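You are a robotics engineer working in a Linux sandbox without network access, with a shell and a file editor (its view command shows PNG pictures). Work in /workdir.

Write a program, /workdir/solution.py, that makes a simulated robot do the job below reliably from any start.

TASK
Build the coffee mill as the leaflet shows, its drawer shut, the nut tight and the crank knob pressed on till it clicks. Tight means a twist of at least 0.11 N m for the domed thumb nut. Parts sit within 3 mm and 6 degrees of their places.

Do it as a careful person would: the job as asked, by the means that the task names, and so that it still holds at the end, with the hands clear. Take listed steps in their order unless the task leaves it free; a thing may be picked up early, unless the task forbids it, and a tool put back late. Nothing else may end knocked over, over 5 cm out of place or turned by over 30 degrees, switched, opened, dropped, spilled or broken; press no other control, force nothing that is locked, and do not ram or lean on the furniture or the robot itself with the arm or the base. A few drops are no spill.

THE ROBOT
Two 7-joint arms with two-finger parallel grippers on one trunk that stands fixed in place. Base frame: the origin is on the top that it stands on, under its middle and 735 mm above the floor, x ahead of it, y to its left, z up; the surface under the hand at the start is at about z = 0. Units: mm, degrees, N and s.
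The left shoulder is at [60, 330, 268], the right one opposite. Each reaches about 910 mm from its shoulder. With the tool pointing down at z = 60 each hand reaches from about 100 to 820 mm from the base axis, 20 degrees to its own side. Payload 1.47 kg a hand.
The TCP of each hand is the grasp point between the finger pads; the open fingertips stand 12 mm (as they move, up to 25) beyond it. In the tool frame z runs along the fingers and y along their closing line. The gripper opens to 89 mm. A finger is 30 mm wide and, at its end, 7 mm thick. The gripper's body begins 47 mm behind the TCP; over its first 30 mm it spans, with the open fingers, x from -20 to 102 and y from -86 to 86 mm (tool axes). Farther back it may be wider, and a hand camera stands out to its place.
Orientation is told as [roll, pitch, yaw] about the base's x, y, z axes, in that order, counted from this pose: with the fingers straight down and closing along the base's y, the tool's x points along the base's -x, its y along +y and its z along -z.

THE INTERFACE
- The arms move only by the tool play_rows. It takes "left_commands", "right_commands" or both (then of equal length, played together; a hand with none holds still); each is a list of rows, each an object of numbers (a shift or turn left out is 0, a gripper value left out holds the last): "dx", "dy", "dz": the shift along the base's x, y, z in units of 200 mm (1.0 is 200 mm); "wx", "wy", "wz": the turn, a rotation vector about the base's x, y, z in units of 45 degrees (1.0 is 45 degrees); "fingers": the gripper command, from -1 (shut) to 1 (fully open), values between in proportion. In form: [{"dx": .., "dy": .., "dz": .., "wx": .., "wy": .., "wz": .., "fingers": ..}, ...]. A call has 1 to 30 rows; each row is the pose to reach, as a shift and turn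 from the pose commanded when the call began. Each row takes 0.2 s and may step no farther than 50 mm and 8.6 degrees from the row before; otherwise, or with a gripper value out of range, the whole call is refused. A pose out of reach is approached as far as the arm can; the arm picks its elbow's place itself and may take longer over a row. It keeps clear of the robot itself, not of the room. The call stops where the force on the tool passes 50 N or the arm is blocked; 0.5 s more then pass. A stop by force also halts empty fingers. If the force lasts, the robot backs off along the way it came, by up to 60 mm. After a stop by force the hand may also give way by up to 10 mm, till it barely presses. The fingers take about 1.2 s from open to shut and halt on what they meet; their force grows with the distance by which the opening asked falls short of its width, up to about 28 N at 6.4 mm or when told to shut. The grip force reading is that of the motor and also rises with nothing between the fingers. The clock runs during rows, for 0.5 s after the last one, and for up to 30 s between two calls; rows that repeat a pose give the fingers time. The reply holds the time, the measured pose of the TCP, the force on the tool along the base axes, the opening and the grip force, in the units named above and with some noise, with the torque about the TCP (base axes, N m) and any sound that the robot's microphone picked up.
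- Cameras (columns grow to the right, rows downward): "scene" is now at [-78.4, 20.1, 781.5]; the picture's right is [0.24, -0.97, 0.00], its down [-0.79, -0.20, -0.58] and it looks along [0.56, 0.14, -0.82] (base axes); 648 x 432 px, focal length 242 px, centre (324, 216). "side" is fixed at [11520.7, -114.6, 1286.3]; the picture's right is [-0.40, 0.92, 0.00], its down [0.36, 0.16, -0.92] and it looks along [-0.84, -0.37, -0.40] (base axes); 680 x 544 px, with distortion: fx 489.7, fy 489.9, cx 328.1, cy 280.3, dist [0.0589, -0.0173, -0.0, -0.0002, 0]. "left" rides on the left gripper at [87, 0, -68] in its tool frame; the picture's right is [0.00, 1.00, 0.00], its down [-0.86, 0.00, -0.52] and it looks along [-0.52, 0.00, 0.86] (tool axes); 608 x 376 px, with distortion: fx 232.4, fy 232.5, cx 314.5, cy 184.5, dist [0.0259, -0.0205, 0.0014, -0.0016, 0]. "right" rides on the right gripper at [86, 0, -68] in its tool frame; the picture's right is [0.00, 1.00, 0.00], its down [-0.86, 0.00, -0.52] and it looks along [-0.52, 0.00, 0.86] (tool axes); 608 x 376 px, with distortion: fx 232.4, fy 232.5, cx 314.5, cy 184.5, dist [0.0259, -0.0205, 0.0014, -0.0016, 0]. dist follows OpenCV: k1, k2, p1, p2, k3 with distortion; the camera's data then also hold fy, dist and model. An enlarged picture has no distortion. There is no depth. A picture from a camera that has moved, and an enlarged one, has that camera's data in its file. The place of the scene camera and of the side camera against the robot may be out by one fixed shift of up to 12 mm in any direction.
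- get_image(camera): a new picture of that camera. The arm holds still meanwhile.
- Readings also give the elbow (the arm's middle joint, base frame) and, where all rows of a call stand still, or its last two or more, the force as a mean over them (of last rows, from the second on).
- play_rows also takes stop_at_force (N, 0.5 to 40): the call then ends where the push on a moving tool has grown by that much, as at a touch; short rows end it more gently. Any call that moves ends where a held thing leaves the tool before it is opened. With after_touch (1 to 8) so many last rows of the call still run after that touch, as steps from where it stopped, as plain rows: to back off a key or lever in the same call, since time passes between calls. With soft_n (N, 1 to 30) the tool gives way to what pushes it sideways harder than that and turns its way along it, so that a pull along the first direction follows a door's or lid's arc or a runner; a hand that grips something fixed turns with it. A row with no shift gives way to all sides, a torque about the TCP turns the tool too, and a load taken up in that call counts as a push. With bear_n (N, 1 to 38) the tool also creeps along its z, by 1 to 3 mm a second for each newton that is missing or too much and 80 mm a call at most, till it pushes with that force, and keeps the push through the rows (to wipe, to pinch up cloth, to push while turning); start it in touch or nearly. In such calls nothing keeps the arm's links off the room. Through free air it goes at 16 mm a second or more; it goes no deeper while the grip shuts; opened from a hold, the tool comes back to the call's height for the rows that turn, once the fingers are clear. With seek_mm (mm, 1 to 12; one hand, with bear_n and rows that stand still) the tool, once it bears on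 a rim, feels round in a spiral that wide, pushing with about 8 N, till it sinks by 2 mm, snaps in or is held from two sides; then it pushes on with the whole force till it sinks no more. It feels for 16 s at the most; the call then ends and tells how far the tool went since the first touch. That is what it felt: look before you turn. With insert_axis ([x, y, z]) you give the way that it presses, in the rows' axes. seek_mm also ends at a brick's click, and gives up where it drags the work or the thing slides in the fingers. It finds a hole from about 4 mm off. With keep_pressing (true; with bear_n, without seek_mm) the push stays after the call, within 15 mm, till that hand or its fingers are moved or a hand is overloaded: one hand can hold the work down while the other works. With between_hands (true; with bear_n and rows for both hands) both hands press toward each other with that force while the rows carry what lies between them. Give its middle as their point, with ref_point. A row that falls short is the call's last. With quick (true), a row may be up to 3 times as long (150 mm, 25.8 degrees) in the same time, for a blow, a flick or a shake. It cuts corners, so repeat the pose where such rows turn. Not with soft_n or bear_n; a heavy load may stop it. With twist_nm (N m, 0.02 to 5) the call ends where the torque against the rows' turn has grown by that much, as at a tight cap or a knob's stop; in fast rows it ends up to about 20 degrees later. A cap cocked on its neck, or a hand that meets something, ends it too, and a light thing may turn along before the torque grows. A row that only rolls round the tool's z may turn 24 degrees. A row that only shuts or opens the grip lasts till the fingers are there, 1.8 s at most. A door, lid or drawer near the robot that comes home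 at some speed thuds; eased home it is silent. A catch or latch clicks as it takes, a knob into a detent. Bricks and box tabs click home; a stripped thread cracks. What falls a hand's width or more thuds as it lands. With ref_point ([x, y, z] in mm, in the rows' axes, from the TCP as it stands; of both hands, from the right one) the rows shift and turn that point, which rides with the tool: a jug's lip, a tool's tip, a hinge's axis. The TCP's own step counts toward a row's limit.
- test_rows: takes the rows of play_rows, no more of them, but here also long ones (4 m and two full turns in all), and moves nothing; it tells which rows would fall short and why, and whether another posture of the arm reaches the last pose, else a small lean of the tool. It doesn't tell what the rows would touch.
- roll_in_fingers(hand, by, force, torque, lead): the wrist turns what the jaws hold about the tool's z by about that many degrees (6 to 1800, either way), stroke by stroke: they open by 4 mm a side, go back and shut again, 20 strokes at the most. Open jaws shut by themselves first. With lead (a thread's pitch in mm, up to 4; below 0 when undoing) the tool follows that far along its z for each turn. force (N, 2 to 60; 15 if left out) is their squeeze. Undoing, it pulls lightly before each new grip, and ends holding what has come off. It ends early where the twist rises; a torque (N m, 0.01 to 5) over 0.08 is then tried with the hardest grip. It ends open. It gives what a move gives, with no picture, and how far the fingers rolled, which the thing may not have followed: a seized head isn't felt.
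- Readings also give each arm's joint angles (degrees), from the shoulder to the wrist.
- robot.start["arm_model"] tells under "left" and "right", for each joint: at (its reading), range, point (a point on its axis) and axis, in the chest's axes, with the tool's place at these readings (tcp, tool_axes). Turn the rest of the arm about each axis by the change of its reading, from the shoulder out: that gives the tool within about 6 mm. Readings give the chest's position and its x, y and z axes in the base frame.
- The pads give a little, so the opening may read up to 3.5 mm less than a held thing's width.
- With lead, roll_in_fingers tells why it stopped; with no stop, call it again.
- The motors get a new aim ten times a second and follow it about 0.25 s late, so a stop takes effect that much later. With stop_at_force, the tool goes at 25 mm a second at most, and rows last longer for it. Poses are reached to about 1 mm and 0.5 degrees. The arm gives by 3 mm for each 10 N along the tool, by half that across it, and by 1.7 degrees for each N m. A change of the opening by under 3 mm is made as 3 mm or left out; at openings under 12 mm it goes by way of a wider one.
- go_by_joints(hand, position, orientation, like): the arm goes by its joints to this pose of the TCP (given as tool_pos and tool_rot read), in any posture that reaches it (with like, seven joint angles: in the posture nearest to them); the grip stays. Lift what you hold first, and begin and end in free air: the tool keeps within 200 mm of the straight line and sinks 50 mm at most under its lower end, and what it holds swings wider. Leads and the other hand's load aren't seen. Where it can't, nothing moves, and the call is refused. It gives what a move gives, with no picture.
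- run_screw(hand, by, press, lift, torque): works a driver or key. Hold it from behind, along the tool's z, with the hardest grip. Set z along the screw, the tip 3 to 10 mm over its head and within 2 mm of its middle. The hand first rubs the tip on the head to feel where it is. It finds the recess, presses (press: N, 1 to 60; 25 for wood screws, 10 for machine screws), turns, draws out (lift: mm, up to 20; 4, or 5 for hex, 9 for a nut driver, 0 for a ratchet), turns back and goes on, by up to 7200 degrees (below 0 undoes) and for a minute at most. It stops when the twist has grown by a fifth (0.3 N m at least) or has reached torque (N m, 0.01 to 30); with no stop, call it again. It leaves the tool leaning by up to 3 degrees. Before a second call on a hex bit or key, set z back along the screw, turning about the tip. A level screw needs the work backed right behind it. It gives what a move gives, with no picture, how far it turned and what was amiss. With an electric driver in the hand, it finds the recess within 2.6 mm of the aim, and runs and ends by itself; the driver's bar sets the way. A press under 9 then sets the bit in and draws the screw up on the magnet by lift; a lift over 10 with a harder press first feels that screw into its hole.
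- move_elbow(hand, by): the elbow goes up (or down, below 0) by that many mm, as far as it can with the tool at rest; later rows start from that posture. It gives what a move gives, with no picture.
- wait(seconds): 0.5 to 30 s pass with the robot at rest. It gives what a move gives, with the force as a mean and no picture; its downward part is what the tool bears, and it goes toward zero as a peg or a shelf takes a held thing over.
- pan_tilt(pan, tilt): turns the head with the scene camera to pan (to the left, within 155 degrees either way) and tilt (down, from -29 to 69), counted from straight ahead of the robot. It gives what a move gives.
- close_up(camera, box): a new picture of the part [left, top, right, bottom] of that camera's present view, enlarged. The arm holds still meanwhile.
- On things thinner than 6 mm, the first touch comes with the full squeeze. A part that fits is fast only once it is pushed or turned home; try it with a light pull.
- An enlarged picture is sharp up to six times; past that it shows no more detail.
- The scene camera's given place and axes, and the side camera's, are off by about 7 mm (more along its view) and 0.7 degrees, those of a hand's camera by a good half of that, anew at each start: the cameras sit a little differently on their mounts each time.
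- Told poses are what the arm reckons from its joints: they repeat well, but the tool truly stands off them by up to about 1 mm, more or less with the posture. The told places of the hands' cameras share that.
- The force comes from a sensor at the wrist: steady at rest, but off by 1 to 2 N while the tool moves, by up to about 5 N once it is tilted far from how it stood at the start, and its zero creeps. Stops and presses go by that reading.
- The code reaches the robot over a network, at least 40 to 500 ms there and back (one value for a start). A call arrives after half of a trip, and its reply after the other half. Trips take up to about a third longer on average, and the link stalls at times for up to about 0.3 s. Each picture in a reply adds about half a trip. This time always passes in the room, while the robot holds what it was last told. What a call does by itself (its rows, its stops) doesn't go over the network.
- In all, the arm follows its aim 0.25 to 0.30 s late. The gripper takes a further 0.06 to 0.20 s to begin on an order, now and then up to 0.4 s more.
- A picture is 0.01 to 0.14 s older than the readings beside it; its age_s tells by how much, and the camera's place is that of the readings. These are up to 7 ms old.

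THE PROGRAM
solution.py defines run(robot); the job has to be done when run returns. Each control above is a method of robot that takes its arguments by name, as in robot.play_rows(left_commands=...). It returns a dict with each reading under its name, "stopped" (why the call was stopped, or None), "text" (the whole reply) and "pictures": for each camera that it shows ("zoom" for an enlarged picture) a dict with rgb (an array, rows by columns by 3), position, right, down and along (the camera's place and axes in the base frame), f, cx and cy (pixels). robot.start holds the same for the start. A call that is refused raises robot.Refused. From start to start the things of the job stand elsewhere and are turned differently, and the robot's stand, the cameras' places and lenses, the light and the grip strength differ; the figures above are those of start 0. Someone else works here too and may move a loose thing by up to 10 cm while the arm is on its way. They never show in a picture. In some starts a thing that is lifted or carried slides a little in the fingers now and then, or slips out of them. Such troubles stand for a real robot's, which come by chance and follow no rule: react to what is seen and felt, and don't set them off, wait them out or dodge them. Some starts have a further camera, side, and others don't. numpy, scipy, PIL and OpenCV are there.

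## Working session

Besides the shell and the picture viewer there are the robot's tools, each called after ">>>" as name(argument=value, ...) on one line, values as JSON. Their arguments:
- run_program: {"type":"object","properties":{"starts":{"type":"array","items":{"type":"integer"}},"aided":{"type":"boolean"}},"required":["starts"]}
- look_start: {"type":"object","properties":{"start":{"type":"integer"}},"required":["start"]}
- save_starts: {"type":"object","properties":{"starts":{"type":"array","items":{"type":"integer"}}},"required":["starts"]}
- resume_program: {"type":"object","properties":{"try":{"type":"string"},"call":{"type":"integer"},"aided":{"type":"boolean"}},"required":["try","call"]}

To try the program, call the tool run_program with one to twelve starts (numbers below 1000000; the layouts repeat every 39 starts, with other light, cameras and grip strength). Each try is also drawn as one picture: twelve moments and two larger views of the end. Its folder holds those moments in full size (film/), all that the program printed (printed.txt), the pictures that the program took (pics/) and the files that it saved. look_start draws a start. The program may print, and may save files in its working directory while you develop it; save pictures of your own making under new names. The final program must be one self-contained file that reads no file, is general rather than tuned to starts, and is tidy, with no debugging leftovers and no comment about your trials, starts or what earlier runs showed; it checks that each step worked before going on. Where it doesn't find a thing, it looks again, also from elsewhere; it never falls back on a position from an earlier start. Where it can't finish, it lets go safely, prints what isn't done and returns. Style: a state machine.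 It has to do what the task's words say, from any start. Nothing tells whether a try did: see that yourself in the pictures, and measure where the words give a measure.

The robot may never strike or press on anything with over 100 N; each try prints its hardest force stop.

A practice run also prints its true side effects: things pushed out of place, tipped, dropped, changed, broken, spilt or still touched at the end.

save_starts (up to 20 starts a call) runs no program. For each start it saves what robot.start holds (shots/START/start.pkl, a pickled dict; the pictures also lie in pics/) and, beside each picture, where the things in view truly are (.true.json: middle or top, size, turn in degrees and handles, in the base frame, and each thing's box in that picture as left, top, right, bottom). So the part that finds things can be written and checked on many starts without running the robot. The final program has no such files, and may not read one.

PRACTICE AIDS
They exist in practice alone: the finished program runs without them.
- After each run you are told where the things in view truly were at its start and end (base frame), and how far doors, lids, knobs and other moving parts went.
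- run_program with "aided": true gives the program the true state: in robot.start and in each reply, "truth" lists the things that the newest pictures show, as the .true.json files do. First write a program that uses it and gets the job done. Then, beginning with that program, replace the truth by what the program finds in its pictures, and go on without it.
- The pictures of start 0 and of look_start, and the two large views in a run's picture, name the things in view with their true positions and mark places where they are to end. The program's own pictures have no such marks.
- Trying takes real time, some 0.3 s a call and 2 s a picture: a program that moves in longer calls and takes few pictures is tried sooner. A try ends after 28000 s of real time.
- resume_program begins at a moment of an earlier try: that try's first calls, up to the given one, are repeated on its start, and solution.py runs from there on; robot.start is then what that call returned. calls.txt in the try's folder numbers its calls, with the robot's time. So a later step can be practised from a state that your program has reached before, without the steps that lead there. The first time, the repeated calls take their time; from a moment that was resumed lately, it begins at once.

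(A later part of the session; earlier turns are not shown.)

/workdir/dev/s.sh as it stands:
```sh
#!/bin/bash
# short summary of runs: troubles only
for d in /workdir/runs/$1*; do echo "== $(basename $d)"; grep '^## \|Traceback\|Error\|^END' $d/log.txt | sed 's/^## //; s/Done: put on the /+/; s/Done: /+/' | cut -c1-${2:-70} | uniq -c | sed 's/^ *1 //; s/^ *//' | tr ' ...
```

>>> run_program(starts=[57,59,60,62,63,64,65,67,68,69,70,71], aided=true)

```text
start 57: the program ran to its end; ended at 1589 s after 521 calls; force stops 0; side effects: mill lid on the floor; picture: runs/042_start57/film.png
truly, at the start (base frame, mm): grounds drawer middle [268.0, -273.0, 34.0], turned -93.0 degrees; mill spindle middle [385.0, -108.0, 73.0], turned 0.0 degrees; cone burr middle [205.0, -84.0, 22.0], turned -125.0 degrees; ring burr middle [357.0, -167.0, 24.0], turned -31.0 degrees; bean hopper middle [704.0, -138.0, 31.0], turned 5.0 degrees; copper hopper lid middle [888.0, -70.0, 21.0], turned -38.0 degrees; setting ring middle [644.0, -328.0, 13.0], turned -75.0 degrees; mill crank middle [430.0, -320.0, 22.0], turned 146.0 degrees; domed thumb nut middle [628.0, -383.0, 19.0], turned -180.0 degrees; wooden crank knob middle [769.0, -297.0, 21.0], turned 17.0 degrees; coffee mill leaflet middle [545.0, 63.0, 142.0], turned 0.0 degrees; inlaid mill case middle [545.0, -152.0, 58.0], turned 0.0 degrees; coffee mill board middle [545.0, -108.0, 14.0], turned 0.0 degrees
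truly, at the end (base frame, mm): grounds drawer middle [544.0, -171.0, 44.0], turned 0.0 degrees; mill spindle middle [545.0, -153.0, 133.0], turned -23.0 degrees; cone burr middle [545.0, -153.0, 103.0], turned 150.0 degrees; ring burr middle [545.0, -152.0, 102.0], turned -165.0 degrees; bean hopper middle [544.0, -151.0, 129.0], turned 24.0 degrees; copper hopper lid middle [1721.0, -1419.0, -723.0], turned 165.0 degrees; setting ring middle [644.0, -328.0, 13.0], turned -75.0 degrees; mill crank middle [430.0, -320.0, 22.0], turned 146.0 degrees; domed thumb nut middle [628.0, -383.0, 19.0], turned -180.0 degrees; wooden crank knob middle [769.0, -297.0, 21.0], turned 17.0 degrees
Not done: put on the lid; put on the setting ring; put on th

start 59: the program ran to its end; ended at 1072 s after 524 calls; force stops 0; side effects: none; picture: runs/042_start59/film.png
truly, at the start (base frame, mm): grounds drawer middle [607.0, 307.0, 34.0], turned -125.0 degrees; mill spindle middle [715.0, 108.0, 73.0], turned -180.0 degrees; cone burr middle [810.0, 66.0, 22.0], turned 121.0 degrees; ring burr middle [760.0, 314.0, 24.0], turned 100.0 degrees; bean hopper middle [406.0, 126.0, 31.0], turned 72.0 degrees; copper hopper lid middle [262.0, 106.0, 21.0], turned 11.0 degrees; setting ring middle [208.0, 217.0, 13.0], turned -136.0 degrees; mill crank middle [460.0, 335.0, 22.0], turned -21.0 degrees; domed thumb nut middle [276.0, 188.0, 19.0], turned -104.0 degrees; wooden crank knob middle [340.0, 313.0, 21.0], turned 60.0 degrees; coffee mill leaflet middle [555.0, -62.0, 142.0], turned -180.0 degrees; inlaid mill case middle [555.0, 152.0, 58.0], turned -180.0 degrees; coffee mill board middle [555.0, 108.0, 14.0], turned -180.0 degrees
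truly, at the end (base frame, mm): grounds drawer middle [555.0, 171.0, 44.0], turned -180.0 degrees; mill spindle middle [555.0, 153.0, 134.0], turned 174.0 degrees; cone burr middle [555.0, 153.0, 103.0], turned 60.0 degrees; ring burr middle [555.0, 153.0, 102.0], turned 162.0 degrees; bean hopper middle [556.0, 152.0, 129.0], turned -168.0 degrees; copper hopper lid middle [556.0, 153.0, 157.0], turned 37.0 degrees; mill crank middle [516.0, 152.0, 191.0], turned -178.0 degrees; domed thumb nut middle [555.0, 153.0, 196.0], turned -180.0 degrees; wooden crank knob middle [477.0, 151.0, 203.0], turned -47.0 degrees
The coffee mill is built.

start 60: the program ran to its end; ended at 632 s after 346 calls; force stops 0; side effects: none; picture: runs/042_start60/film.png
truly, at the start (base frame, mm): grounds drawer middle [699.0, 232.0, 34.0], turned 109.0 degrees; mill spindle middle [715.0, 108.0, 73.0], turned -180.0 degrees; cone burr middle [887.0, 95.0, 22.0], turned -139.0 degrees; ring burr middle [823.0, 334.0, 24.0], turned 60.0 degrees; bean hopper middle [404.0, 117.0, 31.0], turned 111.0 degrees; copper hopper lid middle [233.0, 40.0, 21.0], turned 171.0 degrees; setting ring middle [327.0, 308.0, 13.0], turned -57.0 degrees; mill crank middle [509.0, 354.0, 22.0], turned 52.0 degrees; domed thumb nut middle [271.0, 276.0, 19.0], turned 117.0 degrees; wooden crank knob middle [251.0, 196.0, 21.0], turned 162.0 degrees; coffee mill leaflet middle [555.0, -63.0, 142.0], turned 180.0 degrees; inlaid mill case middle [555.0, 152.0, 58.0], turned 180.0 degrees; coffee mill board middle [555.0, 108.0, 14.0], turned 180.0 degrees
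truly, at the end (base frame, mm): grounds drawer middle [556.0, 171.0, 44.0], turned 180.0 degrees; mill spindle middle [555.0, 153.0, 133.0], turned -180.0 degrees; cone burr middle [901.0, 85.0, 22.0], turned -136.0 degrees; ring burr middle [823.0, 334.0, 24.0], turned 60.0 degrees; bean hopper middle [404.0, 117.0, 31.0], turned 111.0 degrees; copper hopper lid middle [233.0, 40.0, 21.0], turned 171.0 degrees; setting ring middle [327.0, 308.0, 13.0], turned -57.0 degrees; mill crank middle [415.0, 269.0, 22.0], turned 0.0 degrees; domed thumb nut middle [271.0, 276.0, 19.0], turned 117.0 degrees; wooden crank knob middle [251.0, 196.0, 21.0], turned 162.0 degrees
Not done: put on the cone burr; put on the ring burr; put on

start 62: the program ran to its end; ended at 1380 s after 546 calls; force stops 0; side effects: none; picture: runs/042_start62/film.png
truly, at the start (base frame, mm): grounds drawer middle [410.0, -380.0, 34.0], turned -135.0 degrees; mill spindle middle [385.0, -158.0, 73.0], turned 0.0 degrees; cone burr middle [250.0, -88.0, 22.0], turned 7.0 degrees; ring burr middle [213.0, -261.0, 24.0], turned -150.0 degrees; bean hopper middle [689.0, -149.0, 31.0], turned 2.0 degrees; copper hopper lid middle [828.0, -113.0, 21.0], turned -13.0 degrees; setting ring middle [748.0, -383.0, 13.0], turned -59.0 degrees; mill crank middle [746.0, -325.0, 26.0], turned 170.0 degrees; domed thumb nut middle [552.0, -407.0, 19.0], turned 113.0 degrees; wooden crank knob middle [593.0, -347.0, 21.0], turned 146.0 degrees; coffee mill leaflet middle [545.0, 13.0, 142.0], turned 0.0 degrees; inlaid mill case middle [545.0, -202.0, 58.0], turned 0.0 degrees; coffee mill board middle [545.0, -158.0, 14.0], turned 0.0 degrees
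truly, at the end (base frame, mm): grounds drawer middle [545.0, -221.0, 44.0], turned 0.0 degrees; mill spindle middle [544.0, -203.0, 134.0], turned 172.0 degrees; cone burr middle [544.0, -204.0, 103.0], turned 133.0 degrees; ring burr middle [544.0, -203.0, 102.0], turned -103.0 degrees; bean hopper middle [543.0, -203.0, 129.0], turned -12.0 degrees; copper hopper lid middle [544.0, -203.0, 157.0], turned -43.0 degrees; setting ring middle [544.0, -203.0, 173.0], turned -34.0 degrees; mill crank middle [583.0, -203.0, 191.0], turned 0.0 degrees; domed thumb nut middle [545.0, -203.0, 196.0], turned 176.0 degrees; wooden crank knob middle [623.0, -204.0, 204.0], turned 37.0 degrees
The coffee mill is built.

start 63: the program ran to its end; ended at 1736 s after 836 calls; force stops 0; side effects: none; picture: runs/042_start63/film.png
truly, at the start (base frame, mm): grounds drawer middle [267.0, -307.0, 34.0], turned 125.0 degrees; mill spindle middle [385.0, -108.0, 73.0], turned 0.0 degrees; cone burr middle [219.0, -119.0, 22.0], turned -93.0 degrees; ring burr middle [494.0, -353.0, 24.0], turned -178.0 degrees; bean hopper middle [732.0, -100.0, 31.0], turned -83.0 degrees; copper hopper lid middle [874.0, -88.0, 21.0], turned 147.0 degrees; setting ring middle [574.0, -361.0, 13.0], turned 163.0 degrees; mill crank middle [895.0, -254.0, 26.0], turned 155.0 degrees; domed thumb nut middle [598.0, -272.0, 19.0], turned 152.0 degrees; wooden crank knob middle [897.0, -326.0, 21.0], turned -33.0 degrees; coffee mill leaflet middle [545.0, 63.0, 142.0], turned 0.0 degrees; inlaid mill case middle [545.0, -152.0, 58.0], turned 0.0 degrees; coffee mill board middle [545.0, -108.0, 14.0], turned 0.0 degrees
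truly, at the end (base frame, mm): grounds drawer middle [545.0, -171.0, 44.0], turned 0.0 degrees; mill spindle middle [545.0, -154.0, 134.0], turned 172.0 degrees; cone burr middle [544.0, -154.0, 103.0], turned 123.0 degrees; ring burr middle [544.0, -153.0, 102.0], turned 112.0 degrees; bean hopper middle [544.0, -153.0, 129.0], turned -69.0 degrees; copper hopper lid middle [544.0, -154.0, 157.0], turned -171.0 degrees; setting ring middle [544.0, -154.0, 173.0], turned -83.0 degrees; mill crank middle [584.0, -154.0, 191.0], turned 0.0 degrees; domed thumb nut middle [545.0, -154.0, 196.0], turned -164.0 degrees; wooden crank knob middle [623.0, -154.0, 204.0], turned -60.0 degrees
The coffee mill is built.

start 64: the program ran to its end; ended at 639 s after 366 calls; force stops 0; side effects: none; picture: runs/042_start64/film.png
truly, at the start (base frame, mm): grounds drawer middle [751.0, 195.0, 34.0], turned -88.0 degrees; mill spindle middle [715.0, 108.0, 73.0], turned 180.0 degrees; cone burr middle [846.0, 64.0, 22.0], turned 88.0 degrees; ring burr middle [610.0, 254.0, 24.0], turned 6.0 degrees; bean hopper middle [385.0, 108.0, 31.0], turned 180.0 degrees; copper hopper lid middle [235.0, 76.0, 21.0], turned -94.0 degrees; setting ring middle [454.0, 204.0, 13.0], turned 61.0 degrees; mill crank middle [220.0, 266.0, 22.0], turned -102.0 degrees; domed thumb nut middle [438.0, 354.0, 19.0], turned -126.0 degrees; wooden crank knob middle [391.0, 266.0, 21.0], turned -98.0 degrees; coffee mill leaflet middle [555.0, -63.0, 142.0], turned 180.0 degrees; inlaid mill case middle [555.0, 152.0, 58.0], turned 180.0 degrees; coffee mill board middle [555.0, 108.0, 14.0], turned 180.0 degrees
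truly, at the end (base frame, mm): grounds drawer middle [555.0, 171.0, 44.0], turned -180.0 degrees; mill spindle middle [555.0, 152.0, 133.0], turned -178.0 degrees; cone burr middle [874.0, -15.0, 22.0], turned 94.0 degrees; ring burr middle [716.0, 308.0, 24.0], turned -56.0 degrees; bean hopper middle [385.0, 108.0, 31.0], turned 180.0 degrees; copper hopper lid middle [235.0, 76.0, 21.0], turned -94.0 degrees; setting ring middle [454.0, 204.0, 13.0], turned 61.0 degrees; mill crank middle [220.0, 266.0, 22.0], turned -102.0 degrees; domed thumb nut middle [438.0, 354.0, 19.0], turned -126.0 degrees; wooden crank knob middle [391.0, 266.0, 21.0], turned -98.0 degrees
Not done: put on the cone burr; put on the ring burr; put on

start 65: the program ran to its end; ended at 1197 s after 518 calls; force stops 0; side effects: none; picture: runs/042_start65/film.png
truly, at the start (base frame, mm): grounds drawer middle [182.0, -259.0, 34.0], turned -146.0 degrees; mill spindle middle [385.0, -108.0, 73.0], turned 0.0 degrees; cone burr middle [211.0, -92.0, 22.0], turned 32.0 degrees; ring burr middle [482.0, -278.0, 24.0], turned -145.0 degrees; bean hopper middle [715.0, -108.0, 31.0], turned 0.0 degrees; copper hopper lid middle [876.0, -144.0, 21.0], turned -90.0 degrees; setting ring middle [657.0, -268.0, 13.0], turned 126.0 degrees; mill crank middle [663.0, -327.0, 22.0], turned -116.0 degrees; domed thumb nut middle [679.0, -202.0, 19.0], turned -32.0 degrees; wooden crank knob middle [582.0, -358.0, 21.0], turned -101.0 degrees; coffee mill leaflet middle [545.0, 63.0, 142.0], turned 0.0 degrees; inlaid mill case middle [545.0, -152.0, 58.0], turned 0.0 degrees; coffee mill board middle [545.0, -108.0, 14.0], turned 0.0 degrees
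truly, at the end (base frame, mm): grounds drawer middle [545.0, -171.0, 44.0], turned 0.0 degrees; mill spindle middle [545.0, -153.0, 134.0], turned 173.0 degrees; cone burr middle [545.0, -153.0, 103.0], turned -24.0 degrees; ring burr middle [544.0, -153.0, 102.0], turned -32.0 degrees; bean hopper middle [544.0, -153.0, 129.0], turned 14.0 degrees; copper hopper lid middle [545.0, -153.0, 157.0], turned -144.0 degrees; setting ring middle [545.0, -154.0, 173.0], turned 60.0 degrees; mill crank middle [584.0, -153.0, 191.0], turned 0.0 degrees; domed thumb nut middle [546.0, -153.0, 196.0], turned 34.0 degrees; wooden crank knob middle [624.0, -153.0, 203.0], turned 18.0 degrees
The coffee mill is built.

start 67: the program ran to its end; ended at 1092 s after 437 calls; force stops 0; side effects: none; picture: runs/042_start67/film.png
truly, at the start (base frame, mm): grounds drawer middle [430.0, -315.0, 34.0], turned -108.0 degrees; mill spindle middle [385.0, -108.0, 73.0], turned 0.0 degrees; cone burr middle [208.0, -82.0, 22.0], turned -88.0 degrees; ring burr middle [261.0, -177.0, 24.0], turned 0.0 degrees; bean hopper middle [715.0, -108.0, 31.0], turned 0.0 degrees; copper hopper lid middle [840.0, -125.0, 21.0], turned 121.0 degrees; setting ring middle [741.0, -305.0, 13.0], turned -37.0 degrees; mill crank middle [615.0, -359.0, 22.0], turned 26.0 degrees; domed thumb nut middle [609.0, -254.0, 19.0], turned 17.0 degrees; wooden crank knob middle [647.0, -262.0, 21.0], turned 87.0 degrees; coffee mill leaflet middle [545.0, 63.0, 142.0], turned 0.0 degrees; inlaid mill case middle [545.0, -152.0, 58.0], turned 0.0 degrees; coffee mill board middle [545.0, -108.0, 14.0], turned 0.0 degrees
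truly, at the end (base frame, mm): grounds drawer middle [545.0, -171.0, 44.0], turned 0.0 degrees; mill spindle middle [544.0, -153.0, 133.0], turned 172.0 degrees; ring burr middle [544.0, -153.0, 102.0], turned 19.0 degrees; bean hopper middle [543.0, -153.0, 129.0], turned 16.0 degrees; copper hopper lid middle [544.0, -154.0, 157.0], turned 142.0 degrees; setting ring middle [544.0, -153.0, 173.0], turned -4.0 degrees; mill crank middle [583.0, -154.0, 191.0], turned 0.0 degrees; domed thumb nut middle [544.0, -153.0, 196.0], turned 37.0 degrees; wooden crank knob middle [622.0, -154.0, 204.0], turned 50.0 degrees
The coffee mill is built.

start 68: the program ran to its end; ended at 1142 s after 479 calls; force stops 0; side effects: none; picture: runs/042_start68/film.png
truly, at the start (base frame, mm): grounds drawer middle [686.0, 240.0, 34.0], turned -158.0 degrees; mill spindle middle [715.0, 108.0, 73.0], turned -180.0 degrees; cone burr middle [800.0, 31.0, 22.0], turned 117.0 degrees; ring burr middle [908.0, 257.0, 24.0], turned -26.0 degrees; bean hopper middle [365.0, 106.0, 31.0], turned 3.0 degrees; copper hopper lid middle [219.0, 60.0, 21.0], turned -174.0 degrees; setting ring middle [184.0, 224.0, 13.0], turned 105.0 degrees; mill crank middle [217.0, 175.0, 22.0], turned 28.0 degrees; domed thumb nut middle [480.0, 251.0, 19.0], turned -48.0 degrees; wooden crank knob middle [284.0, 363.0, 21.0], turned -144.0 degrees; coffee mill leaflet middle [555.0, -63.0, 142.0], turned 180.0 degrees; inlaid mill case middle [555.0, 152.0, 58.0], turned 180.0 degrees; coffee mill board middle [555.0, 108.0, 14.0], turned 180.0 degrees
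truly, at the end (base frame, mm): grounds drawer middle [554.0, 171.0, 44.0], turned -180.0 degrees; mill spindle middle [555.0, 153.0, 134.0], turned 173.0 degrees; cone burr middle [555.0, 153.0, 103.0], turned 92.0 degrees; ring burr middle [555.0, 152.0, 102.0], turned -148.0 degrees; bean hopper middle [556.0, 152.0, 129.0], turned 47.0 degrees; copper hopper lid middle [555.0, 153.0, 157.0], turned -128.0 degrees; setting ring middle [555.0, 153.0, 173.0], turned -155.0 degrees; mill crank middle [516.0, 153.0, 191.0], turned 180.0 degrees; domed thumb nut middle [554.0, 153.0, 196.0], turned 45.0 degrees; wooden crank knob middle [476.0, 153.0, 203.0], turned -113.0 degrees
The coffee mill is built.

start 69: the program ran to its end; ended at 1444 s after 597 calls; force stops 0; side effects: none; picture: runs/042_start69/film.png
truly, at the start (base frame, mm): grounds drawer middle [261.0, -223.0, 34.0], turned 174.0 degrees; mill spindle middle [385.0, -108.0, 73.0], turned 0.0 degrees; cone burr middle [252.0, -118.0, 22.0], turned -120.0 degrees; ring burr middle [257.0, -330.0, 24.0], turned -172.0 degrees; bean hopper middle [703.0, -148.0, 31.0], turned -44.0 degrees; copper hopper lid middle [879.0, -115.0, 21.0], turned -47.0 degrees; setting ring middle [676.0, -278.0, 13.0], turned -179.0 degrees; mill crank middle [624.0, -380.0, 22.0], turned -1.0 degrees; domed thumb nut middle [616.0, -265.0, 19.0], turned 60.0 degrees; wooden crank knob middle [593.0, -315.0, 21.0], turned -9.0 degrees; coffee mill leaflet middle [545.0, 63.0, 142.0], turned 0.0 degrees; inlaid mill case middle [545.0, -152.0, 58.0], turned 0.0 degrees; coffee mill board middle [545.0, -108.0, 14.0], turned 0.0 degrees
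truly, at the end (base frame, mm): grounds drawer middle [545.0, -171.0, 44.0], turned 0.0 degrees; mill spindle middle [545.0, -152.0, 134.0], turned 172.0 degrees; cone burr middle [545.0, -153.0, 103.0], turned -178.0 degrees; ring burr middle [545.0, -152.0, 102.0], turned 77.0 degrees; bean hopper middle [545.0, -151.0, 129.0], turned -32.0 degrees; copper hopper lid middle [545.0, -151.0, 157.0], turned -78.0 degrees; setting ring middle [545.0, -151.0, 173.0], turned -163.0 degrees; mill crank middle [584.0, -151.0, 191.0], turned 0.0 degrees; domed thumb nut middle [546.0, -151.0, 196.0], turned 95.0 degrees; wooden crank knob middle [624.0, -151.0, 203.0], turned 32.0 degrees
The coffee mill is built.

start 70: the program ran to its end; ended at 1115 s after 509 calls; force stops 0; side effects: none; picture: runs/042_start70/film.png
truly, at the start (base frame, mm): grounds drawer middle [274.0, -237.0, 34.0], turned -46.0 degrees; mill spindle middle [385.0, -108.0, 73.0], turned 0.0 degrees; cone burr middle [251.0, -117.0, 22.0], turned 85.0 degrees; ring burr middle [526.0, -303.0, 24.0], turned -125.0 degrees; bean hopper middle [715.0, -108.0, 31.0], turned 0.0 degrees; copper hopper lid middle [839.0, -116.0, 21.0], turned 101.0 degrees; setting ring middle [394.0, -274.0, 13.0], turned 71.0 degrees; mill crank middle [636.0, -198.0, 22.0], turned 93.0 degrees; domed thumb nut middle [775.0, -324.0, 19.0], turned -152.0 degrees; wooden crank knob middle [657.0, -295.0, 21.0], turned 47.0 degrees; coffee mill leaflet middle [545.0, 63.0, 142.0], turned 0.0 degrees; inlaid mill case middle [545.0, -152.0, 58.0], turned 0.0 degrees; coffee mill board middle [545.0, -108.0, 14.0], turned 0.0 degrees
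truly, at the end (base frame, mm): grounds drawer middle [545.0, -171.0, 44.0], turned 0.0 degrees; mill spindle middle [545.0, -152.0, 134.0], turned 171.0 degrees; cone burr middle [545.0, -152.0, 103.0], turned 54.0 degrees; ring burr middle [545.0, -153.0, 102.0], turned 138.0 degrees; bean hopper middle [545.0, -152.0, 129.0], turned 9.0 degrees; copper hopper lid middle [545.0, -151.0, 157.0], turned 79.0 degrees; setting ring middle [545.0, -151.0, 173.0], turned 106.0 degrees; mill crank middle [584.0, -152.0, 191.0], turned -1.0 degrees; domed thumb nut middle [545.0, -151.0, 196.0], turned -33.0 degrees; wooden crank knob middle [623.0, -152.0, 203.0], turned 48.0 degrees
The coffee mill is built.

start 71: the program ran to its end; ended at 1261 s after 540 calls; force stops 0; side effects: none; picture: runs/042_start71/film.png
truly, at the start (base frame, mm): grounds drawer middle [350.0, -299.0, 34.0], turned -177.0 degrees; mill spindle middle [385.0, -108.0, 73.0], turned 0.0 degrees; cone burr middle [209.0, -102.0, 22.0], turned 47.0 degrees; ring burr middle [252.0, -263.0, 24.0], turned 113.0 degrees; bean hopper middle [715.0, -108.0, 31.0], turned 0.0 degrees; copper hopper lid middle [845.0, -138.0, 21.0], turned 0.0 degrees; setting ring middle [481.0, -335.0, 13.0], turned -167.0 degrees; mill crank middle [601.0, -323.0, 22.0], turned -32.0 degrees; domed thumb nut middle [697.0, -197.0, 19.0], turned -96.0 degrees; wooden crank knob middle [514.0, -276.0, 21.0], turned -144.0 degrees; coffee mill leaflet middle [545.0, 63.0, 142.0], turned 0.0 degrees; inlaid mill case middle [545.0, -152.0, 58.0], turned 0.0 degrees; coffee mill board middle [545.0, -108.0, 14.0], turned 0.0 degrees
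truly, at the end (base frame, mm): grounds drawer middle [545.0, -171.0, 44.0], turned 0.0 degrees; mill spindle middle [544.0, -152.0, 133.0], turned -21.0 degrees; cone burr middle [544.0, -152.0, 103.0], turned 172.0 degrees; ring burr middle [252.0, -263.0, 24.0], turned 113.0 degrees; bean hopper middle [715.0, -108.0, 31.0], turned 0.0 degrees; copper hopper lid middle [845.0, -138.0, 21.0], turned 0.0 degrees; setting ring middle [481.0, -335.0, 13.0], turned -167.0 degrees; mill crank middle [645.0, -269.0, 22.0], turned 60.0 degrees; domed thumb nut middle [697.0, -197.0, 19.0], turned -96.0 degrees; wooden crank knob middle [444.0, -248.0, 21.0], turned -156.0 degrees
Not done: put on the ring burr; put on the hopper; put on th
```

```bash
cd /workdir; dev/s.sh 042 90
```

```text
== 042_start57
+put in the drawer|+shut the drawer|+set in the spindle|+cone burr|+ring burr|+hopper|ALIGN: the lid slipped out of the fingers|CHECK: the lid is not seen on the mill|3 LOCATE: the lid was not found|Not done: put on the lid; put on the setting ring; put on the crank; put on the nut; tight|END t1589 real 2974 cpu 802|
== 042_start59
+put in the drawer|+shut the drawer|+set in the spindle|+cone burr|+ring burr|+hopper|+lid|+setting ring|+crank|+nut|+tighten the nut|+knob|+click the knob home|+turn the crank as the leaflet shows|+see that the drawer is still shut|The coffee mill is built.|END t1072 real 2123 cpu 217|
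== 042_start60
+put in the drawer|+shut the drawer|PICK: the cone slipped out of the fingers|+set in the spindle|11 PLAN: no grasp was found for the cone|Not done: put on the cone burr; put on the ring burr; put on the hopper; put on the lid; p|END t632 real 1718 cpu 324|
== 042_start62
+put in the drawer|+shut the drawer|+set in the spindle|+cone burr|+ring burr|+hopper|+lid|+setting ring|PICK: the crank is not as it was seen|+crank|+nut|+tighten the nut|+knob|+click the knob home|+turn the crank as the leaflet shows|+see that the drawer is still shut|The coffee mill is built.|END t1380 real 2660 cpu 321|
== 042_start63
+put in the drawer|+shut the drawer|+set in the spindle|+cone burr|2 ALIGN: the ring burr slipped out of the fingers|+ring burr|+hopper|+lid|+setting ring|+crank|+nut|+tighten the nut|PICK: the fingers met something on their way in|INSERT: the knob caught 13 mm before its place|CHECK: the knob is not seen on the mill|INSERT: stopped in row 2 (right hand): the arm was blocked (hand on something outside); th|PICK: the knob lies otherwise than it seemed|+knob|+click the knob home|+turn the crank as the leaflet shows|+see that the drawer is still shut|The coffee mill is built.|END t1736 real 3320 cpu 481|
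== 042_start64
+put in the drawer|+shut the drawer|+set in the spindle|PICK: the cone is not as it was seen|10 PLAN: no grasp was found for the cone|Not done: put on the cone burr; put on the ring burr; put on the hopper; put on the lid; p|END t639 real 1624 cpu 280|
== 042_start65
+put in the drawer|+shut the drawer|+set in the spindle|+cone burr|+ring burr|+hopper|+lid|+setting ring|+crank|+nut|+tighten the nut|+knob|+click the knob home|+turn the crank as the leaflet shows|+see that the drawer is still shut|The coffee mill is built.|END t1197 real 2474 cpu 306|
== 042_start67
+put in the drawer|+shut the drawer|+set in the spindle|+cone burr|+ring burr|+hopper|+lid|+setting ring|+crank|+nut|+tighten the nut|+knob|+click the knob home|+turn the crank as the leaflet shows|+see that the drawer is still shut|The coffee mill is built.|END t1092 real 2140 cpu 215|
== 042_start68
+put in the drawer|+shut the drawer|+set in the spindle|+cone burr|+ring burr|+hopper|+lid|+setting ring|+crank|+nut|+tighten the nut|+knob|+click the knob home|+turn the crank as the leaflet shows|+see that the drawer is still shut|The coffee mill is built.|END t1142 real 2210 cpu 228|
== 042_start69
+put in the drawer|+shut the drawer|+set in the spindle|+cone burr|+ring burr|+hopper|ALIGN: the lid slipped out of the fingers|+lid|+setting ring|ALIGN: the crank slipped out of the fingers|+crank|+nut|+tighten the nut|+knob|+click the knob home|+turn the crank as the leaflet shows|+see that the drawer is still shut|The coffee mill is built.|END t1444 real 2708 cpu 306|
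== 042_start70
+put in the drawer|+shut the drawer|+set in the spindle|+cone burr|+ring burr|+hopper|+lid|+setting ring|+crank|+nut|+tighten the nut|+knob|+click the knob home|+turn the crank as the leaflet shows|+see that the drawer is still shut|The coffee mill is built.|END t1115 real 2367 cpu 278|
== 042_start71
LOCATE: the ring burr was not found|+put in the drawer|+shut the drawer|+set in the spindle|+cone burr|LOCATE: the ring burr was not found|8 PICK: the ring burr lies otherwise than it seemed|Not done: put on the ring burr; put on the hopper; put on the lid; put on the setting ring|END t1261 real 2503 cpu 599|
```

```bash
cd /workdir/runs; grep -v '^    ' 042_start60/log.txt | cut -c1-210 | sed -n 1,110p
```

```text
FIND_BOARD None call 0 t0 real 0 cpu 1
FIND_CASE None call 6 t9 real 21 cpu 3
  P2 case case 0.98 [556.3 154.4 9.0] y-180.0 t0.0  | err [1.3 1.6 0.0] true y180.0 t0 0.7s
SURVEY None call 12 t18 real 37 cpu 5
  survey drawer [701 234] spindle [716 109] cone [889 97] ring burr [825 336] hopper [405 117] lid [233 38] setting ring [328 308] crank [511 354] nut [271 273] knob [251 194]
CHOOSE None call 21 t32 real 253 cpu 38
PLAN None call 21 t32 real 253 cpu 38
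  plan crank aside tilt 10>10 lift 0.0 w 22.0 42.0 [] at [486 322 37] to [376 269 37]
PICK crank call 21 t32 real 284 cpu 45
  P6 loose crank 0.86 [486.9 324.5 9.0] y52.6 t0.0  | err [1.4 1.1 -0.5] true y52.0 t0 0.6s
SET_ASIDE crank call 30 t77 real 321 cpu 46
LOCATE crank call 34 t86 real 333 cpu 47
  P7 candidates crank 0.88 [415 267 22] t0 0.69 [415 267 25] t30 0.65 [415 276 20] t90 0.40 [385 399 11] t90 true [415.0, 269.0, 22.0] 0
  P8 loose crank 1.00 [378.4 268.3 9.0] y0.2 t0.0  | err [2.0 -0.5 -0.5] true y0.0 t0 0.7s
  P9 loose crank 0.56 [453.7 268.8 14.7] y-179.8 t8.3  | err [2.3 -0.6 10.6] true y0.0 t0 0.7s
  P10 loose crank 0.53 [378.7 264.3 20.0] y2.2 t90.0  | err [1.8 9.3 -2.0] true y0.0 t0 0.7s
  P12 loose crank 0.95 [376.9 269.0 9.0] y0.3 t0.1  | err [0.5 0.2 -0.5] true y0.0 t0 0.7s
  P13 loose crank 0.86 [376.8 269.2 9.4] y0.3 t1.8  | err [0.3 -0.0 -0.0] true y0.0 t0 0.8s
  P14 loose crank 0.86 [376.8 269.2 9.4] y0.3 t1.6  | err [0.3 -0.0 -0.1] true y0.0 t0 0.7s
  P15 loose crank 0.59 [387.4 272.9 20.0] y-3.4 t90.0  | err [10.1 -10.9 -2.0] true y0.0 t0 0.8s
  P16 loose crank 0.62 [386.9 264.9 20.0] y-3.9 t90.0  | err [11.2 5.7 -2.0] true y0.0 t0 0.7s
PLAN crank call 56 t122 real 509 cpu 80
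  plan drawer final tilt 0>-0 lift 48 w 59 79 [] at [713 239 53] to [556 233 65]
PICK drawer call 56 t122 real 512 cpu 81
  P17 loose drawer 0.84 [732.0 245.2 8.8] y109.5 t0.0  | err [0.8 1.8 -0.5] true y109.0 t0 0.8s
ALIGN drawer call 65 t154 real 532 cpu 82
  P18 load drawer 0.78 [429.7 208.7 141.0] y180.0 t0.3 moved [0.0 0.1 0.0] [-0.0 -0.0 -0.1] | err [0.8 1.5 0.7] true y180.0 t0 2.3s
  P19 case case 0.81 [556.5 153.4 9.0] y-180.0 t0.0  | err [1.5 0.7 0.0] true y180.0 t0 0.7s
INSERT drawer call 75 t169 real 568 cpu 87
CHECK drawer call 80 t181 real 579 cpu 87
  P20 case case 0.98 [556.1 154.3 9.0] y-180.0 t0.0  | err [1.1 1.6 0.0] true y180.0 t0 0.7s
  P21 seated drawer 0.85 [556.1 253.8 17.0] y179.8 t2.7  | err [1.3 1.8 0.3] true y180.0 t3 0.7s
## Done: put in the drawer
CHOOSE drawer call 86 t184 real 587 cpu 89
SHUT drawer call 86 t184 real 587 cpu 89
  P22 case case 0.97 [556.1 154.3 9.0] y-179.9 t0.0  | err [1.1 1.5 0.0] true y180.0 t0 0.7s
  P23 seated drawer 0.86 [556.1 253.9 17.2] y179.8 t2.7  | err [1.3 1.9 0.5] true y180.0 t3 0.7s
SHUT drawer call 100 t209 real 611 cpu 91
  P24 case case 0.97 [556.3 154.3 9.0] y-179.8 t0.0  | err [1.3 1.5 0.0] true y180.0 t0 0.7s
  P25 seated drawer 0.92 [556.8 206.8 19.0] y-179.8 t0.3  | err [1.0 1.7 -0.1] true y180.0 t0 0.7s
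## Done: shut the drawer
CHOOSE drawer call 106 t212 real 619 cpu 92
PLAN drawer call 106 t212 real 619 cpu 92
  plan cone aside tilt -50>-50 lift 0.0 w 25.5 45.5 [] at [882 103 42] to [556 318 42]
PICK cone call 106 t212 real 783 cpu 133
  P26 loose cone 0.87 [887.5 98.2 8.9] y-1.6 t0.1  | err [0.5 3.2 -0.6] true y-139.0 t0 0.6s
## PICK: the cone slipped out of the fingers
RECOVER cone call 116 t260 real 818 cpu 134
LOCATE cone call 118 t265 real 819 cpu 134
  P27 candidates cone 0.76 [901 87 22] t0 0.69 [898 90 22] t180 0.60 [901 87 20] t100 0.16 [727 405 11] t100 true [901.0, 85.0, 22.0] 0
  P28 loose cone 0.95 [902.8 87.1 9.0] y0.5 t0.0  | err [1.8 2.1 -0.5] true y-136.0 t0 0.6s
  P29 loose cone 0.58 [897.0 89.2 34.0] y179.4 t180.0  | err [-4.0 4.2 -0.5] true y-136.0 t0 0.5s
  P30 loose cone 0.41 [890.3 92.2 21.3] y162.1 t110.9  | err [0.2 3.0 -5.2] true y-136.0 t0 0.6s
  P32 loose cone 0.94 [901.3 87.4 9.0] y0.4 t0.1  | err [0.3 2.4 -0.5] true y-136.0 t0 0.6s
  P33 loose cone 0.39 [898.5 76.9 22.3] y-87.8 t100.1  | err [-3.0 4.2 -1.9] true y-136.0 t0 0.6s
  P34 loose cone 0.63 [901.0 87.6 11.3] y177.7 t173.0  | err [-0.9 1.4 -23.1] true y-136.0 t0 0.5s
PLAN cone call 136 t278 real 864 cpu 142
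  plan spindle final tilt -0>-0 lift 0.0 w 10 30 ['cone'] at [716 109 121] to [556 154 181]
PICK spindle call 136 t278 real 989 cpu 177
  P35 loose spindle 0.79 [716.6 109.3 27.0] y179.2 t0.0  | err [1.6 1.4 0.5] true y-180.0 t0 0.6s
ALIGN spindle call 146 t330 real 1024 cpu 178
  P36 load spindle 0.88 [538.2 160.2 144.4] y179.9 t0.2 moved [-0.1 -0.1 0.4] [-0.0 -0.0 -0.0] | err [2.1 1.3 0.9] true y-180.0 t0 1.9s
  P37 case case 0.97 [557.0 153.9 9.0] y-180.0 t0.0  | err [2.0 1.1 0.0] true y180.0 t0 0.5s
INSERT spindle call 153 t340 real 1047 cpu 181
CHECK spindle call 158 t350 real 1058 cpu 181
  P38 case case 0.99 [556.8 154.7 9.0] y-179.9 t0.0  | err [1.8 1.9 0.0] true y180.0 t0 0.7s
  P39 seated spindle 0.87 [557.2 153.4 85.6] y-179.8 t0.8  | err [2.1 -0.2 -0.9] true y-180.0 t0 0.7s
## Done: set in the spindle
CHOOSE spindle call 165 t354 real 1071 cpu 183
PLAN spindle call 165 t354 real 1071 cpu 183
## PLAN: no grasp was found for the cone
RECOVER spindle call 165 t354 real 1084 cpu 187
CHOOSE spindle call 165 t354 real 1084 cpu 187
PLAN spindle call 165 t354 real 1084 cpu 187
LOCATE cone call 165 t354 real 1084 cpu 187
  P40 candidates cone 0.70 [901 87 22] t0 0.67 [898 87 22] t180 0.54 [901 87 20] t100 0.16 [751 405 11] t100 true [901.0, 85.0, 22.0] 0
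  P41 loose cone 0.95 [902.5 87.5 9.0] y-1.0 t0.0  | err [1.5 2.5 -0.5] true y-136.0 t0 0.6s
  P42 loose cone 0.70 [898.0 88.3 34.0] y-180.0 t180.0  | err [-3.0 3.3 -0.5] true y-136.0 t0 0.5s
  P43 loose cone 0.49 [888.0 92.1 19.4] y-10.6 t79.1  | err [-1.6 2.6 -0.3] true y-136.0 t0 0.6s
  P45 loose cone 0.95 [901.2 87.1 9.0] y0.2 t0.1  | err [0.2 2.1 -0.5] true y-136.0 t0 0.6s
  P46 loose cone 0.41 [911.6 84.0 22.3] y-5.6 t100.2  | err [-1.6 0.2 -1.9] true y-136.0 t0 0.7s
  P47 loose cone 0.62 [900.9 87.1 11.3] y179.4 t175.1  | err [-0.7 3.0 -23.2] true y-136.0 t0 0.7s
PLAN cone call 183 t375 real 1140 cpu 196
## PLAN: no grasp was found for the cone
RECOVER spindle call 183 t375 real 1168 cpu 200
CHOOSE spindle call 183 t375 real 1168 cpu 200
PLAN spindle call 183 t375 real 1168 cpu 200
LOCATE cone call 183 t375 real 1168 cpu 200
  P48 candidates cone 0.72 [901 87 22] t0 0.65 [898 87 22] t180 0.58 [901 87 20] t100 0.16 [748 405 11] t100 true [901.0, 85.0, 22.0] 0
  P49 loose cone 0.95 [902.2 87.3 9.0] y-0.4 t0.0  | err [1.2 2.3 -0.5] true y-136.0 t0 0.6s
  P50 loose cone 0.70 [899.6 87.6 22.4] y179.5 t173.9  | err [-1.2 1.3 -12.1] true y-136.0 t0 0.5s
  P51 loose cone 0.47 [887.5 92.3 21.0] y-11.2 t79.2  | err [-2.1 2.7 1.3] true y-136.0 t0 0.6s
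  P53 loose cone 0.95 [901.2 87.3 9.0] y-0.7 t0.1  | err [0.2 2.3 -0.5] true y-136.0 t0 0.5s
  P54 loose cone 0.41 [911.4 83.7 22.3] y-8.2 t100.2  | err [-1.7 0.5 -1.9] true y-136.0 t0 0.6s
  P55 loose cone 0.64 [900.9 87.2 11.2] y179.5 t172.7  | err [-0.2 0.6 -23.2] true y-136.0 t0 0.6s
PLAN cone call 201 t402 real 1213 cpu 209
## PLAN: no grasp was found for the cone
RECOVER spindle call 201 t402 real 1225 cpu 213
CHOOSE spindle call 201 t402 real 1225 cpu 213
PLAN spindle call 201 t402 real 1225 cpu 213
LOCATE cone call 201 t402 real 1225 cpu 213
  P56 candidates cone 0.73 [901 87 22] t0 0.67 [898 87 22] t180 0.55 [901 87 20] t100 0.16 [751 405 11] t100 true [901.0, 85.0, 22.0] 0
  P57 loose cone 0.95 [902.3 87.1 9.0] y-0.9 t0.0  | err [1.3 2.1 -0.5] true y-136.0 t0 0.7s
  P58 loose cone 0.69 [897.8 88.1 34.0] y-179.9 t180.0  | err [-3.2 3.1 -0.5] true y-136.0 t0 0.6s
  P59 loose cone 0.42 [888.5 92.2 16.7] y-16.6 t78.9  | err [-1.1 2.6 -2.9] true y-136.0 t0 0.6s
  P61 loose cone 0.94 [901.2 87.2 9.0] y0.9 t0.1  | err [0.2 2.2 -0.5] true y-136.0 t0 0.7s
  P62 loose cone 0.41 [911.6 84.2 22.3] y-5.2 t100.2  | err [-1.6 0.3 -1.9] true y-136.0 t0 0.6s
  P63 loose cone 0.60 [900.9 87.1 11.4] y179.3 t174.0  | err [-0.3 0.8 -23.0] true y-136.0 t0 0.7s
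PLAN cone call 219 t428 real 1280 cpu 223
## PLAN: no grasp was found for the cone
```

```bash
cd /workdir/runs; grep -v '^    ' 042_start64/log.txt | cut -c1-210 | sed -n 1,100p
```

```text
FIND_BOARD None call 0 t0 real 0 cpu 1
FIND_CASE None call 6 t9 real 20 cpu 3
  P2 case case 0.94 [555.2 153.1 9.0] y180.0 t0.0  | err [0.2 0.4 0.0] true y180.0 t0 0.7s
SURVEY None call 12 t18 real 36 cpu 5
  survey drawer [751 194] spindle [715 108] cone [846 63] ring burr [610 254] hopper [384 107] lid [235 75] setting ring [454 203] crank [220 266] nut [438 350] knob [391 265]
CHOOSE None call 21 t32 real 266 cpu 40
PLAN None call 21 t32 real 266 cpu 40
  plan ring burr aside tilt 0>-0 lift 0.0 w 40.0 60.0 [] at [610 254 53] to [715 308 53]
PICK ring burr call 21 t32 real 321 cpu 56
  P6 loose ring burr 0.82 [609.8 253.8 8.9] y-4.9 t0.1  | err [-0.2 -0.2 -0.1] true y6.0 t0 0.6s
SET_ASIDE ring burr call 31 t80 real 361 cpu 57
LOCATE ring burr call 35 t90 real 373 cpu 58
  P7 candidates ring burr 0.62 [717 308 24] t180 0.62 [717 308 24] t0 0.40 [567 168 122] t180 0.38 [567 168 122] t0 true [716.0, 308.0, 24.0] 0
  P8 loose ring burr 0.82 [717.4 307.3 39.0] y-179.4 t179.9  | err [1.4 -0.7 -0.0] true y-56.0 t0 0.7s
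  P9 loose ring burr 0.98 [717.1 307.4 9.0] y-0.4 t0.0  | err [1.0 -0.6 -0.0] true y-56.0 t0 0.6s
  P11 loose ring burr 0.72 [716.4 307.6 8.9] y0.2 t0.1  | err [0.4 -0.4 -0.1] true y-56.0 t0 0.7s
  P12 loose ring burr 0.44 [728.4 310.7 29.0] y-130.0 t90.0  | err [2.5 -8.6 5.0] true y-56.0 t0 0.7s
  P13 loose ring burr 0.69 [718.9 306.2 33.0] y179.1 t177.8  | err [2.4 -1.5 -6.0] true y-56.0 t0 0.7s
  P14 candidates ring burr 0.62 [717 308 24] t180 0.62 [717 308 24] t0 0.47 [714 311 31] t25 0.41 [558 159 131] t70 true [716.0, 308.0, 24.0] 0
  P15 loose ring burr 0.83 [717.1 307.2 39.0] y-179.4 t179.9  | err [1.1 -0.8 -0.0] true y-56.0 t0 0.7s
  P16 loose ring burr 0.97 [716.9 307.3 9.0] y-0.1 t0.0  | err [0.9 -0.7 -0.0] true y-56.0 t0 0.7s
  P17 loose ring burr 0.90 [718.3 307.1 7.3] y-67.5 t2.6  | err [1.7 -0.8 -1.7] true y-56.0 t0 0.8s
  P18 loose ring burr 0.55 [549.6 147.7 125.8] y48.0 t70.1  | err [-157.0 -149.8 106.9] true y-56.0 t0 0.8s
  P20 loose ring burr 0.72 [716.3 307.8 8.8] y0.0 t0.1  | err [0.4 -0.2 -0.2] true y-56.0 t0 0.6s
  P21 loose ring burr 0.48 [728.9 310.7 29.0] y14.5 t90.0  | err [3.2 -8.8 5.0] true y-56.0 t0 0.8s
  P22 loose ring burr 0.57 [719.0 306.4 32.8] y-179.3 t177.7  | err [2.5 -1.3 -6.2] true y-56.0 t0 0.7s
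  P23 loose ring burr 0.60 [726.4 302.4 17.4] y151.7 t25.0  | err [4.9 -2.6 7.0] true y-56.0 t0 0.7s
  P24 loose ring burr 0.55 [738.1 296.0 20.1] y166.7 t56.1  | err [11.2 -6.1 4.4] true y-56.0 t0 0.8s
  P25 loose ring burr 0.41 [711.4 310.7 27.8] y-29.6 t70.0  | err [7.7 -4.3 8.9] true y-56.0 t0 0.7s
  P26 loose ring burr 0.57 [714.0 309.0 39.5] y151.8 t115.0  | err [10.0 -5.4 9.1] true y-56.0 t0 0.6s
  P27 loose ring burr 0.50 [714.9 308.7 34.8] y142.0 t143.9  | err [6.0 -4.5 -1.3] true y-56.0 t0 0.7s
PLAN ring burr call 81 t144 real 593 cpu 95
  plan drawer final tilt -0>-0 lift 48 w 59 79 [] at [738 193 53] to [555 232 65]
PICK drawer call 81 t144 real 596 cpu 96
  P28 loose drawer 0.71 [716.8 193.0 9.0] y-87.9 t0.2  | err [-0.1 -0.8 -0.2] true y-88.0 t0 0.8s
ALIGN drawer call 90 t183 real 612 cpu 97
  P29 load drawer 0.65 [439.3 216.1 140.9] y179.8 t0.0 moved [-0.3 -0.4 -0.1] [0.1 0.0 0.2] | err [0.2 0.9 -0.3] true y-180.0 t0 2.1s
  P30 case case 0.80 [555.0 153.3 9.0] y-179.7 t0.0  | err [0.0 0.6 0.0] true y180.0 t0 0.6s
INSERT drawer call 100 t200 real 639 cpu 101
CHECK drawer call 105 t211 real 650 cpu 101
  P31 case case 0.96 [555.0 152.4 9.0] y179.9 t0.0  | err [0.0 -0.4 0.0] true y-180.0 t0 0.7s
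  P32 seated drawer 0.83 [554.1 253.3 18.5] y-180.0 t2.8  | err [0.3 0.4 1.9] true y-180.0 t3 0.8s
## Done: put in the drawer
CHOOSE drawer call 111 t216 real 665 cpu 104
SHUT drawer call 111 t216 real 665 cpu 104
  P33 case case 0.97 [555.1 152.4 9.0] y179.9 t0.0  | err [0.1 -0.3 0.0] true y-180.0 t0 0.7s
  P34 seated drawer 0.83 [554.2 253.3 18.6] y-180.0 t2.8  | err [0.5 0.4 1.9] true y-180.0 t3 0.8s
SHUT drawer call 125 t243 real 692 cpu 106
  P35 case case 0.96 [555.0 152.3 9.0] y179.9 t0.0  | err [0.0 -0.5 0.0] true y-180.0 t0 0.7s
  P36 seated drawer 0.75 [554.9 205.3 19.9] y179.9 t0.1  | err [-0.1 0.2 0.7] true y-180.0 t0 0.7s
## Done: shut the drawer
CHOOSE drawer call 131 t246 real 706 cpu 108
PLAN drawer call 131 t246 real 706 cpu 108
  plan spindle final tilt -0>-0 lift 0.0 w 10 30 [] at [715 108 121] to [555 152 181]
PICK spindle call 131 t246 real 815 cpu 132
  P37 loose spindle 0.76 [714.6 108.0 27.0] y178.1 t0.1  | err [-0.5 0.1 0.5] true y180.0 t0 0.6s
ALIGN spindle call 141 t290 real 845 cpu 133
  P38 load spindle 0.84 [515.8 161.3 174.9] y180.0 t0.1 moved [-0.2 0.0 -0.6] [-0.0 0.1 -0.1] | err [-0.3 0.2 0.4] true y-178.0 t0 1.8s
  P39 case case 0.97 [555.1 152.8 9.0] y180.0 t0.0  | err [0.1 0.0 0.0] true y-180.0 t0 0.6s
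INSERT spindle call 148 t300 real 867 cpu 136
CHECK spindle call 153 t310 real 877 cpu 136
  P40 case case 0.96 [555.1 152.6 9.0] y-179.9 t0.0  | err [0.1 -0.1 0.0] true y-180.0 t0 0.5s
  P41 seated spindle 0.74 [555.6 151.6 86.1] y-179.7 t0.9  | err [0.6 -1.1 -0.4] true y-178.0 t0 0.6s
## Done: set in the spindle
CHOOSE spindle call 160 t314 real 888 cpu 138
PLAN spindle call 160 t314 real 888 cpu 138
  plan cone final tilt -40>-40 lift 20 w 25.5 45.5 [] at [845 65 41] to [554 156 142]
PICK cone call 160 t314 real 905 cpu 143
  P42 loose cone 0.06 [854.6 71.1 9.0] y-0.3 t0.0  | err [-19.4 86.1 -0.5] true y94.0 t0 0.6s
## PICK: the cone is not as it was seen
RECOVER cone call 164 t328 real 916 cpu 144
CHOOSE cone call 164 t328 real 916 cpu 144
PLAN cone call 164 t328 real 916 cpu 144
LOCATE cone call 164 t328 real 916 cpu 144
  P43 candidates cone 0.73 [873 -16 22] t0 0.59 [873 -16 20] t100 0.56 [870 -10 22] t180 0.15 [702 398 11] t100 true [874.0, -15.0, 22.0] 0
  P44 loose cone 0.89 [873.9 -15.3 9.0] y-1.0 t0.0  | err [-0.1 -0.3 -0.5] true y94.0 t0 0.7s
  P45 loose cone 0.42 [862.7 -4.8 22.3] y136.8 t100.2  | err [-2.4 1.8 -1.9] true y94.0 t0 0.7s
  P46 loose cone 0.44 [872.0 -11.0 34.0] y-179.4 t180.0  | err [-2.0 4.0 -0.5] true y94.0 t0 0.7s
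  P48 loose cone 0.92 [873.8 -14.7 9.1] y2.0 t0.0  | err [-0.2 0.3 -0.4] true y94.0 t0 0.7s
  P49 loose cone 0.49 [873.0 -14.3 15.6] y-176.9 t174.8  | err [-2.1 0.4 -18.9] true y94.0 t0 0.7s
PLAN cone call 181 t345 real 965 cpu 152
## PLAN: no grasp was found for the cone
RECOVER spindle call 181 t345 real 983 cpu 157
CHOOSE spindle call 181 t345 real 983 cpu 157
PLAN spindle call 181 t345 real 983 cpu 157
LOCATE cone call 181 t345 real 983 cpu 157
  P50 candidates cone 0.72 [873 -13 22] t0 0.66 [870 -13 22] t180 0.53 [873 -16 20] t100 0.20 [855 401 11] t100 true [874.0, -15.0, 22.0] 0
  P51 loose cone 0.86 [874.0 -15.2 9.0] y0.8 t0.0  | err [-0.0 -0.2 -0.5] true y94.0 t0 0.7s
  P52 loose cone 0.64 [870.0 -12.8 34.0] y180.0 t180.0  | err [-4.0 2.2 -0.5] true y94.0 t0 0.6s
  P53 loose cone 0.37 [861.6 -5.5 22.3] y145.0 t100.2  | err [-2.3 2.4 -1.9] true y94.0 t0 0.6s
  P55 loose cone 0.90 [873.5 -14.9 9.1] y1.4 t0.0  | err [-0.5 0.1 -0.4] true y94.0 t0 0.6s
  P56 loose cone 0.51 [872.7 -14.3 16.7] y-177.6 t174.8  | err [-2.4 0.5 -17.7] true y94.0 t0 0.6s
PLAN cone call 200 t373 real 1045 cpu 164
## PLAN: no grasp was found for the cone
RECOVER spindle call 200 t373 real 1059 cpu 168
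CHOOSE spindle call 200 t373 real 1059 cpu 168
PLAN spindle call 200 t373 real 1059 cpu 168
LOCATE cone call 200 t373 real 1059 cpu 168
  P57 candidates cone 0.69 [873 -13 22] t0 0.67 [870 -13 22] t180 0.54 [873 -16 20] t100 0.18 [855 404 11] t100 true [874.0, -15.0, 22.0] 0
  P58 loose cone 0.87 [873.7 -15.4 9.0] y0.7 t0.0  | err [-0.3 -0.4 -0.5] true y94.0 t0 0.6s
```

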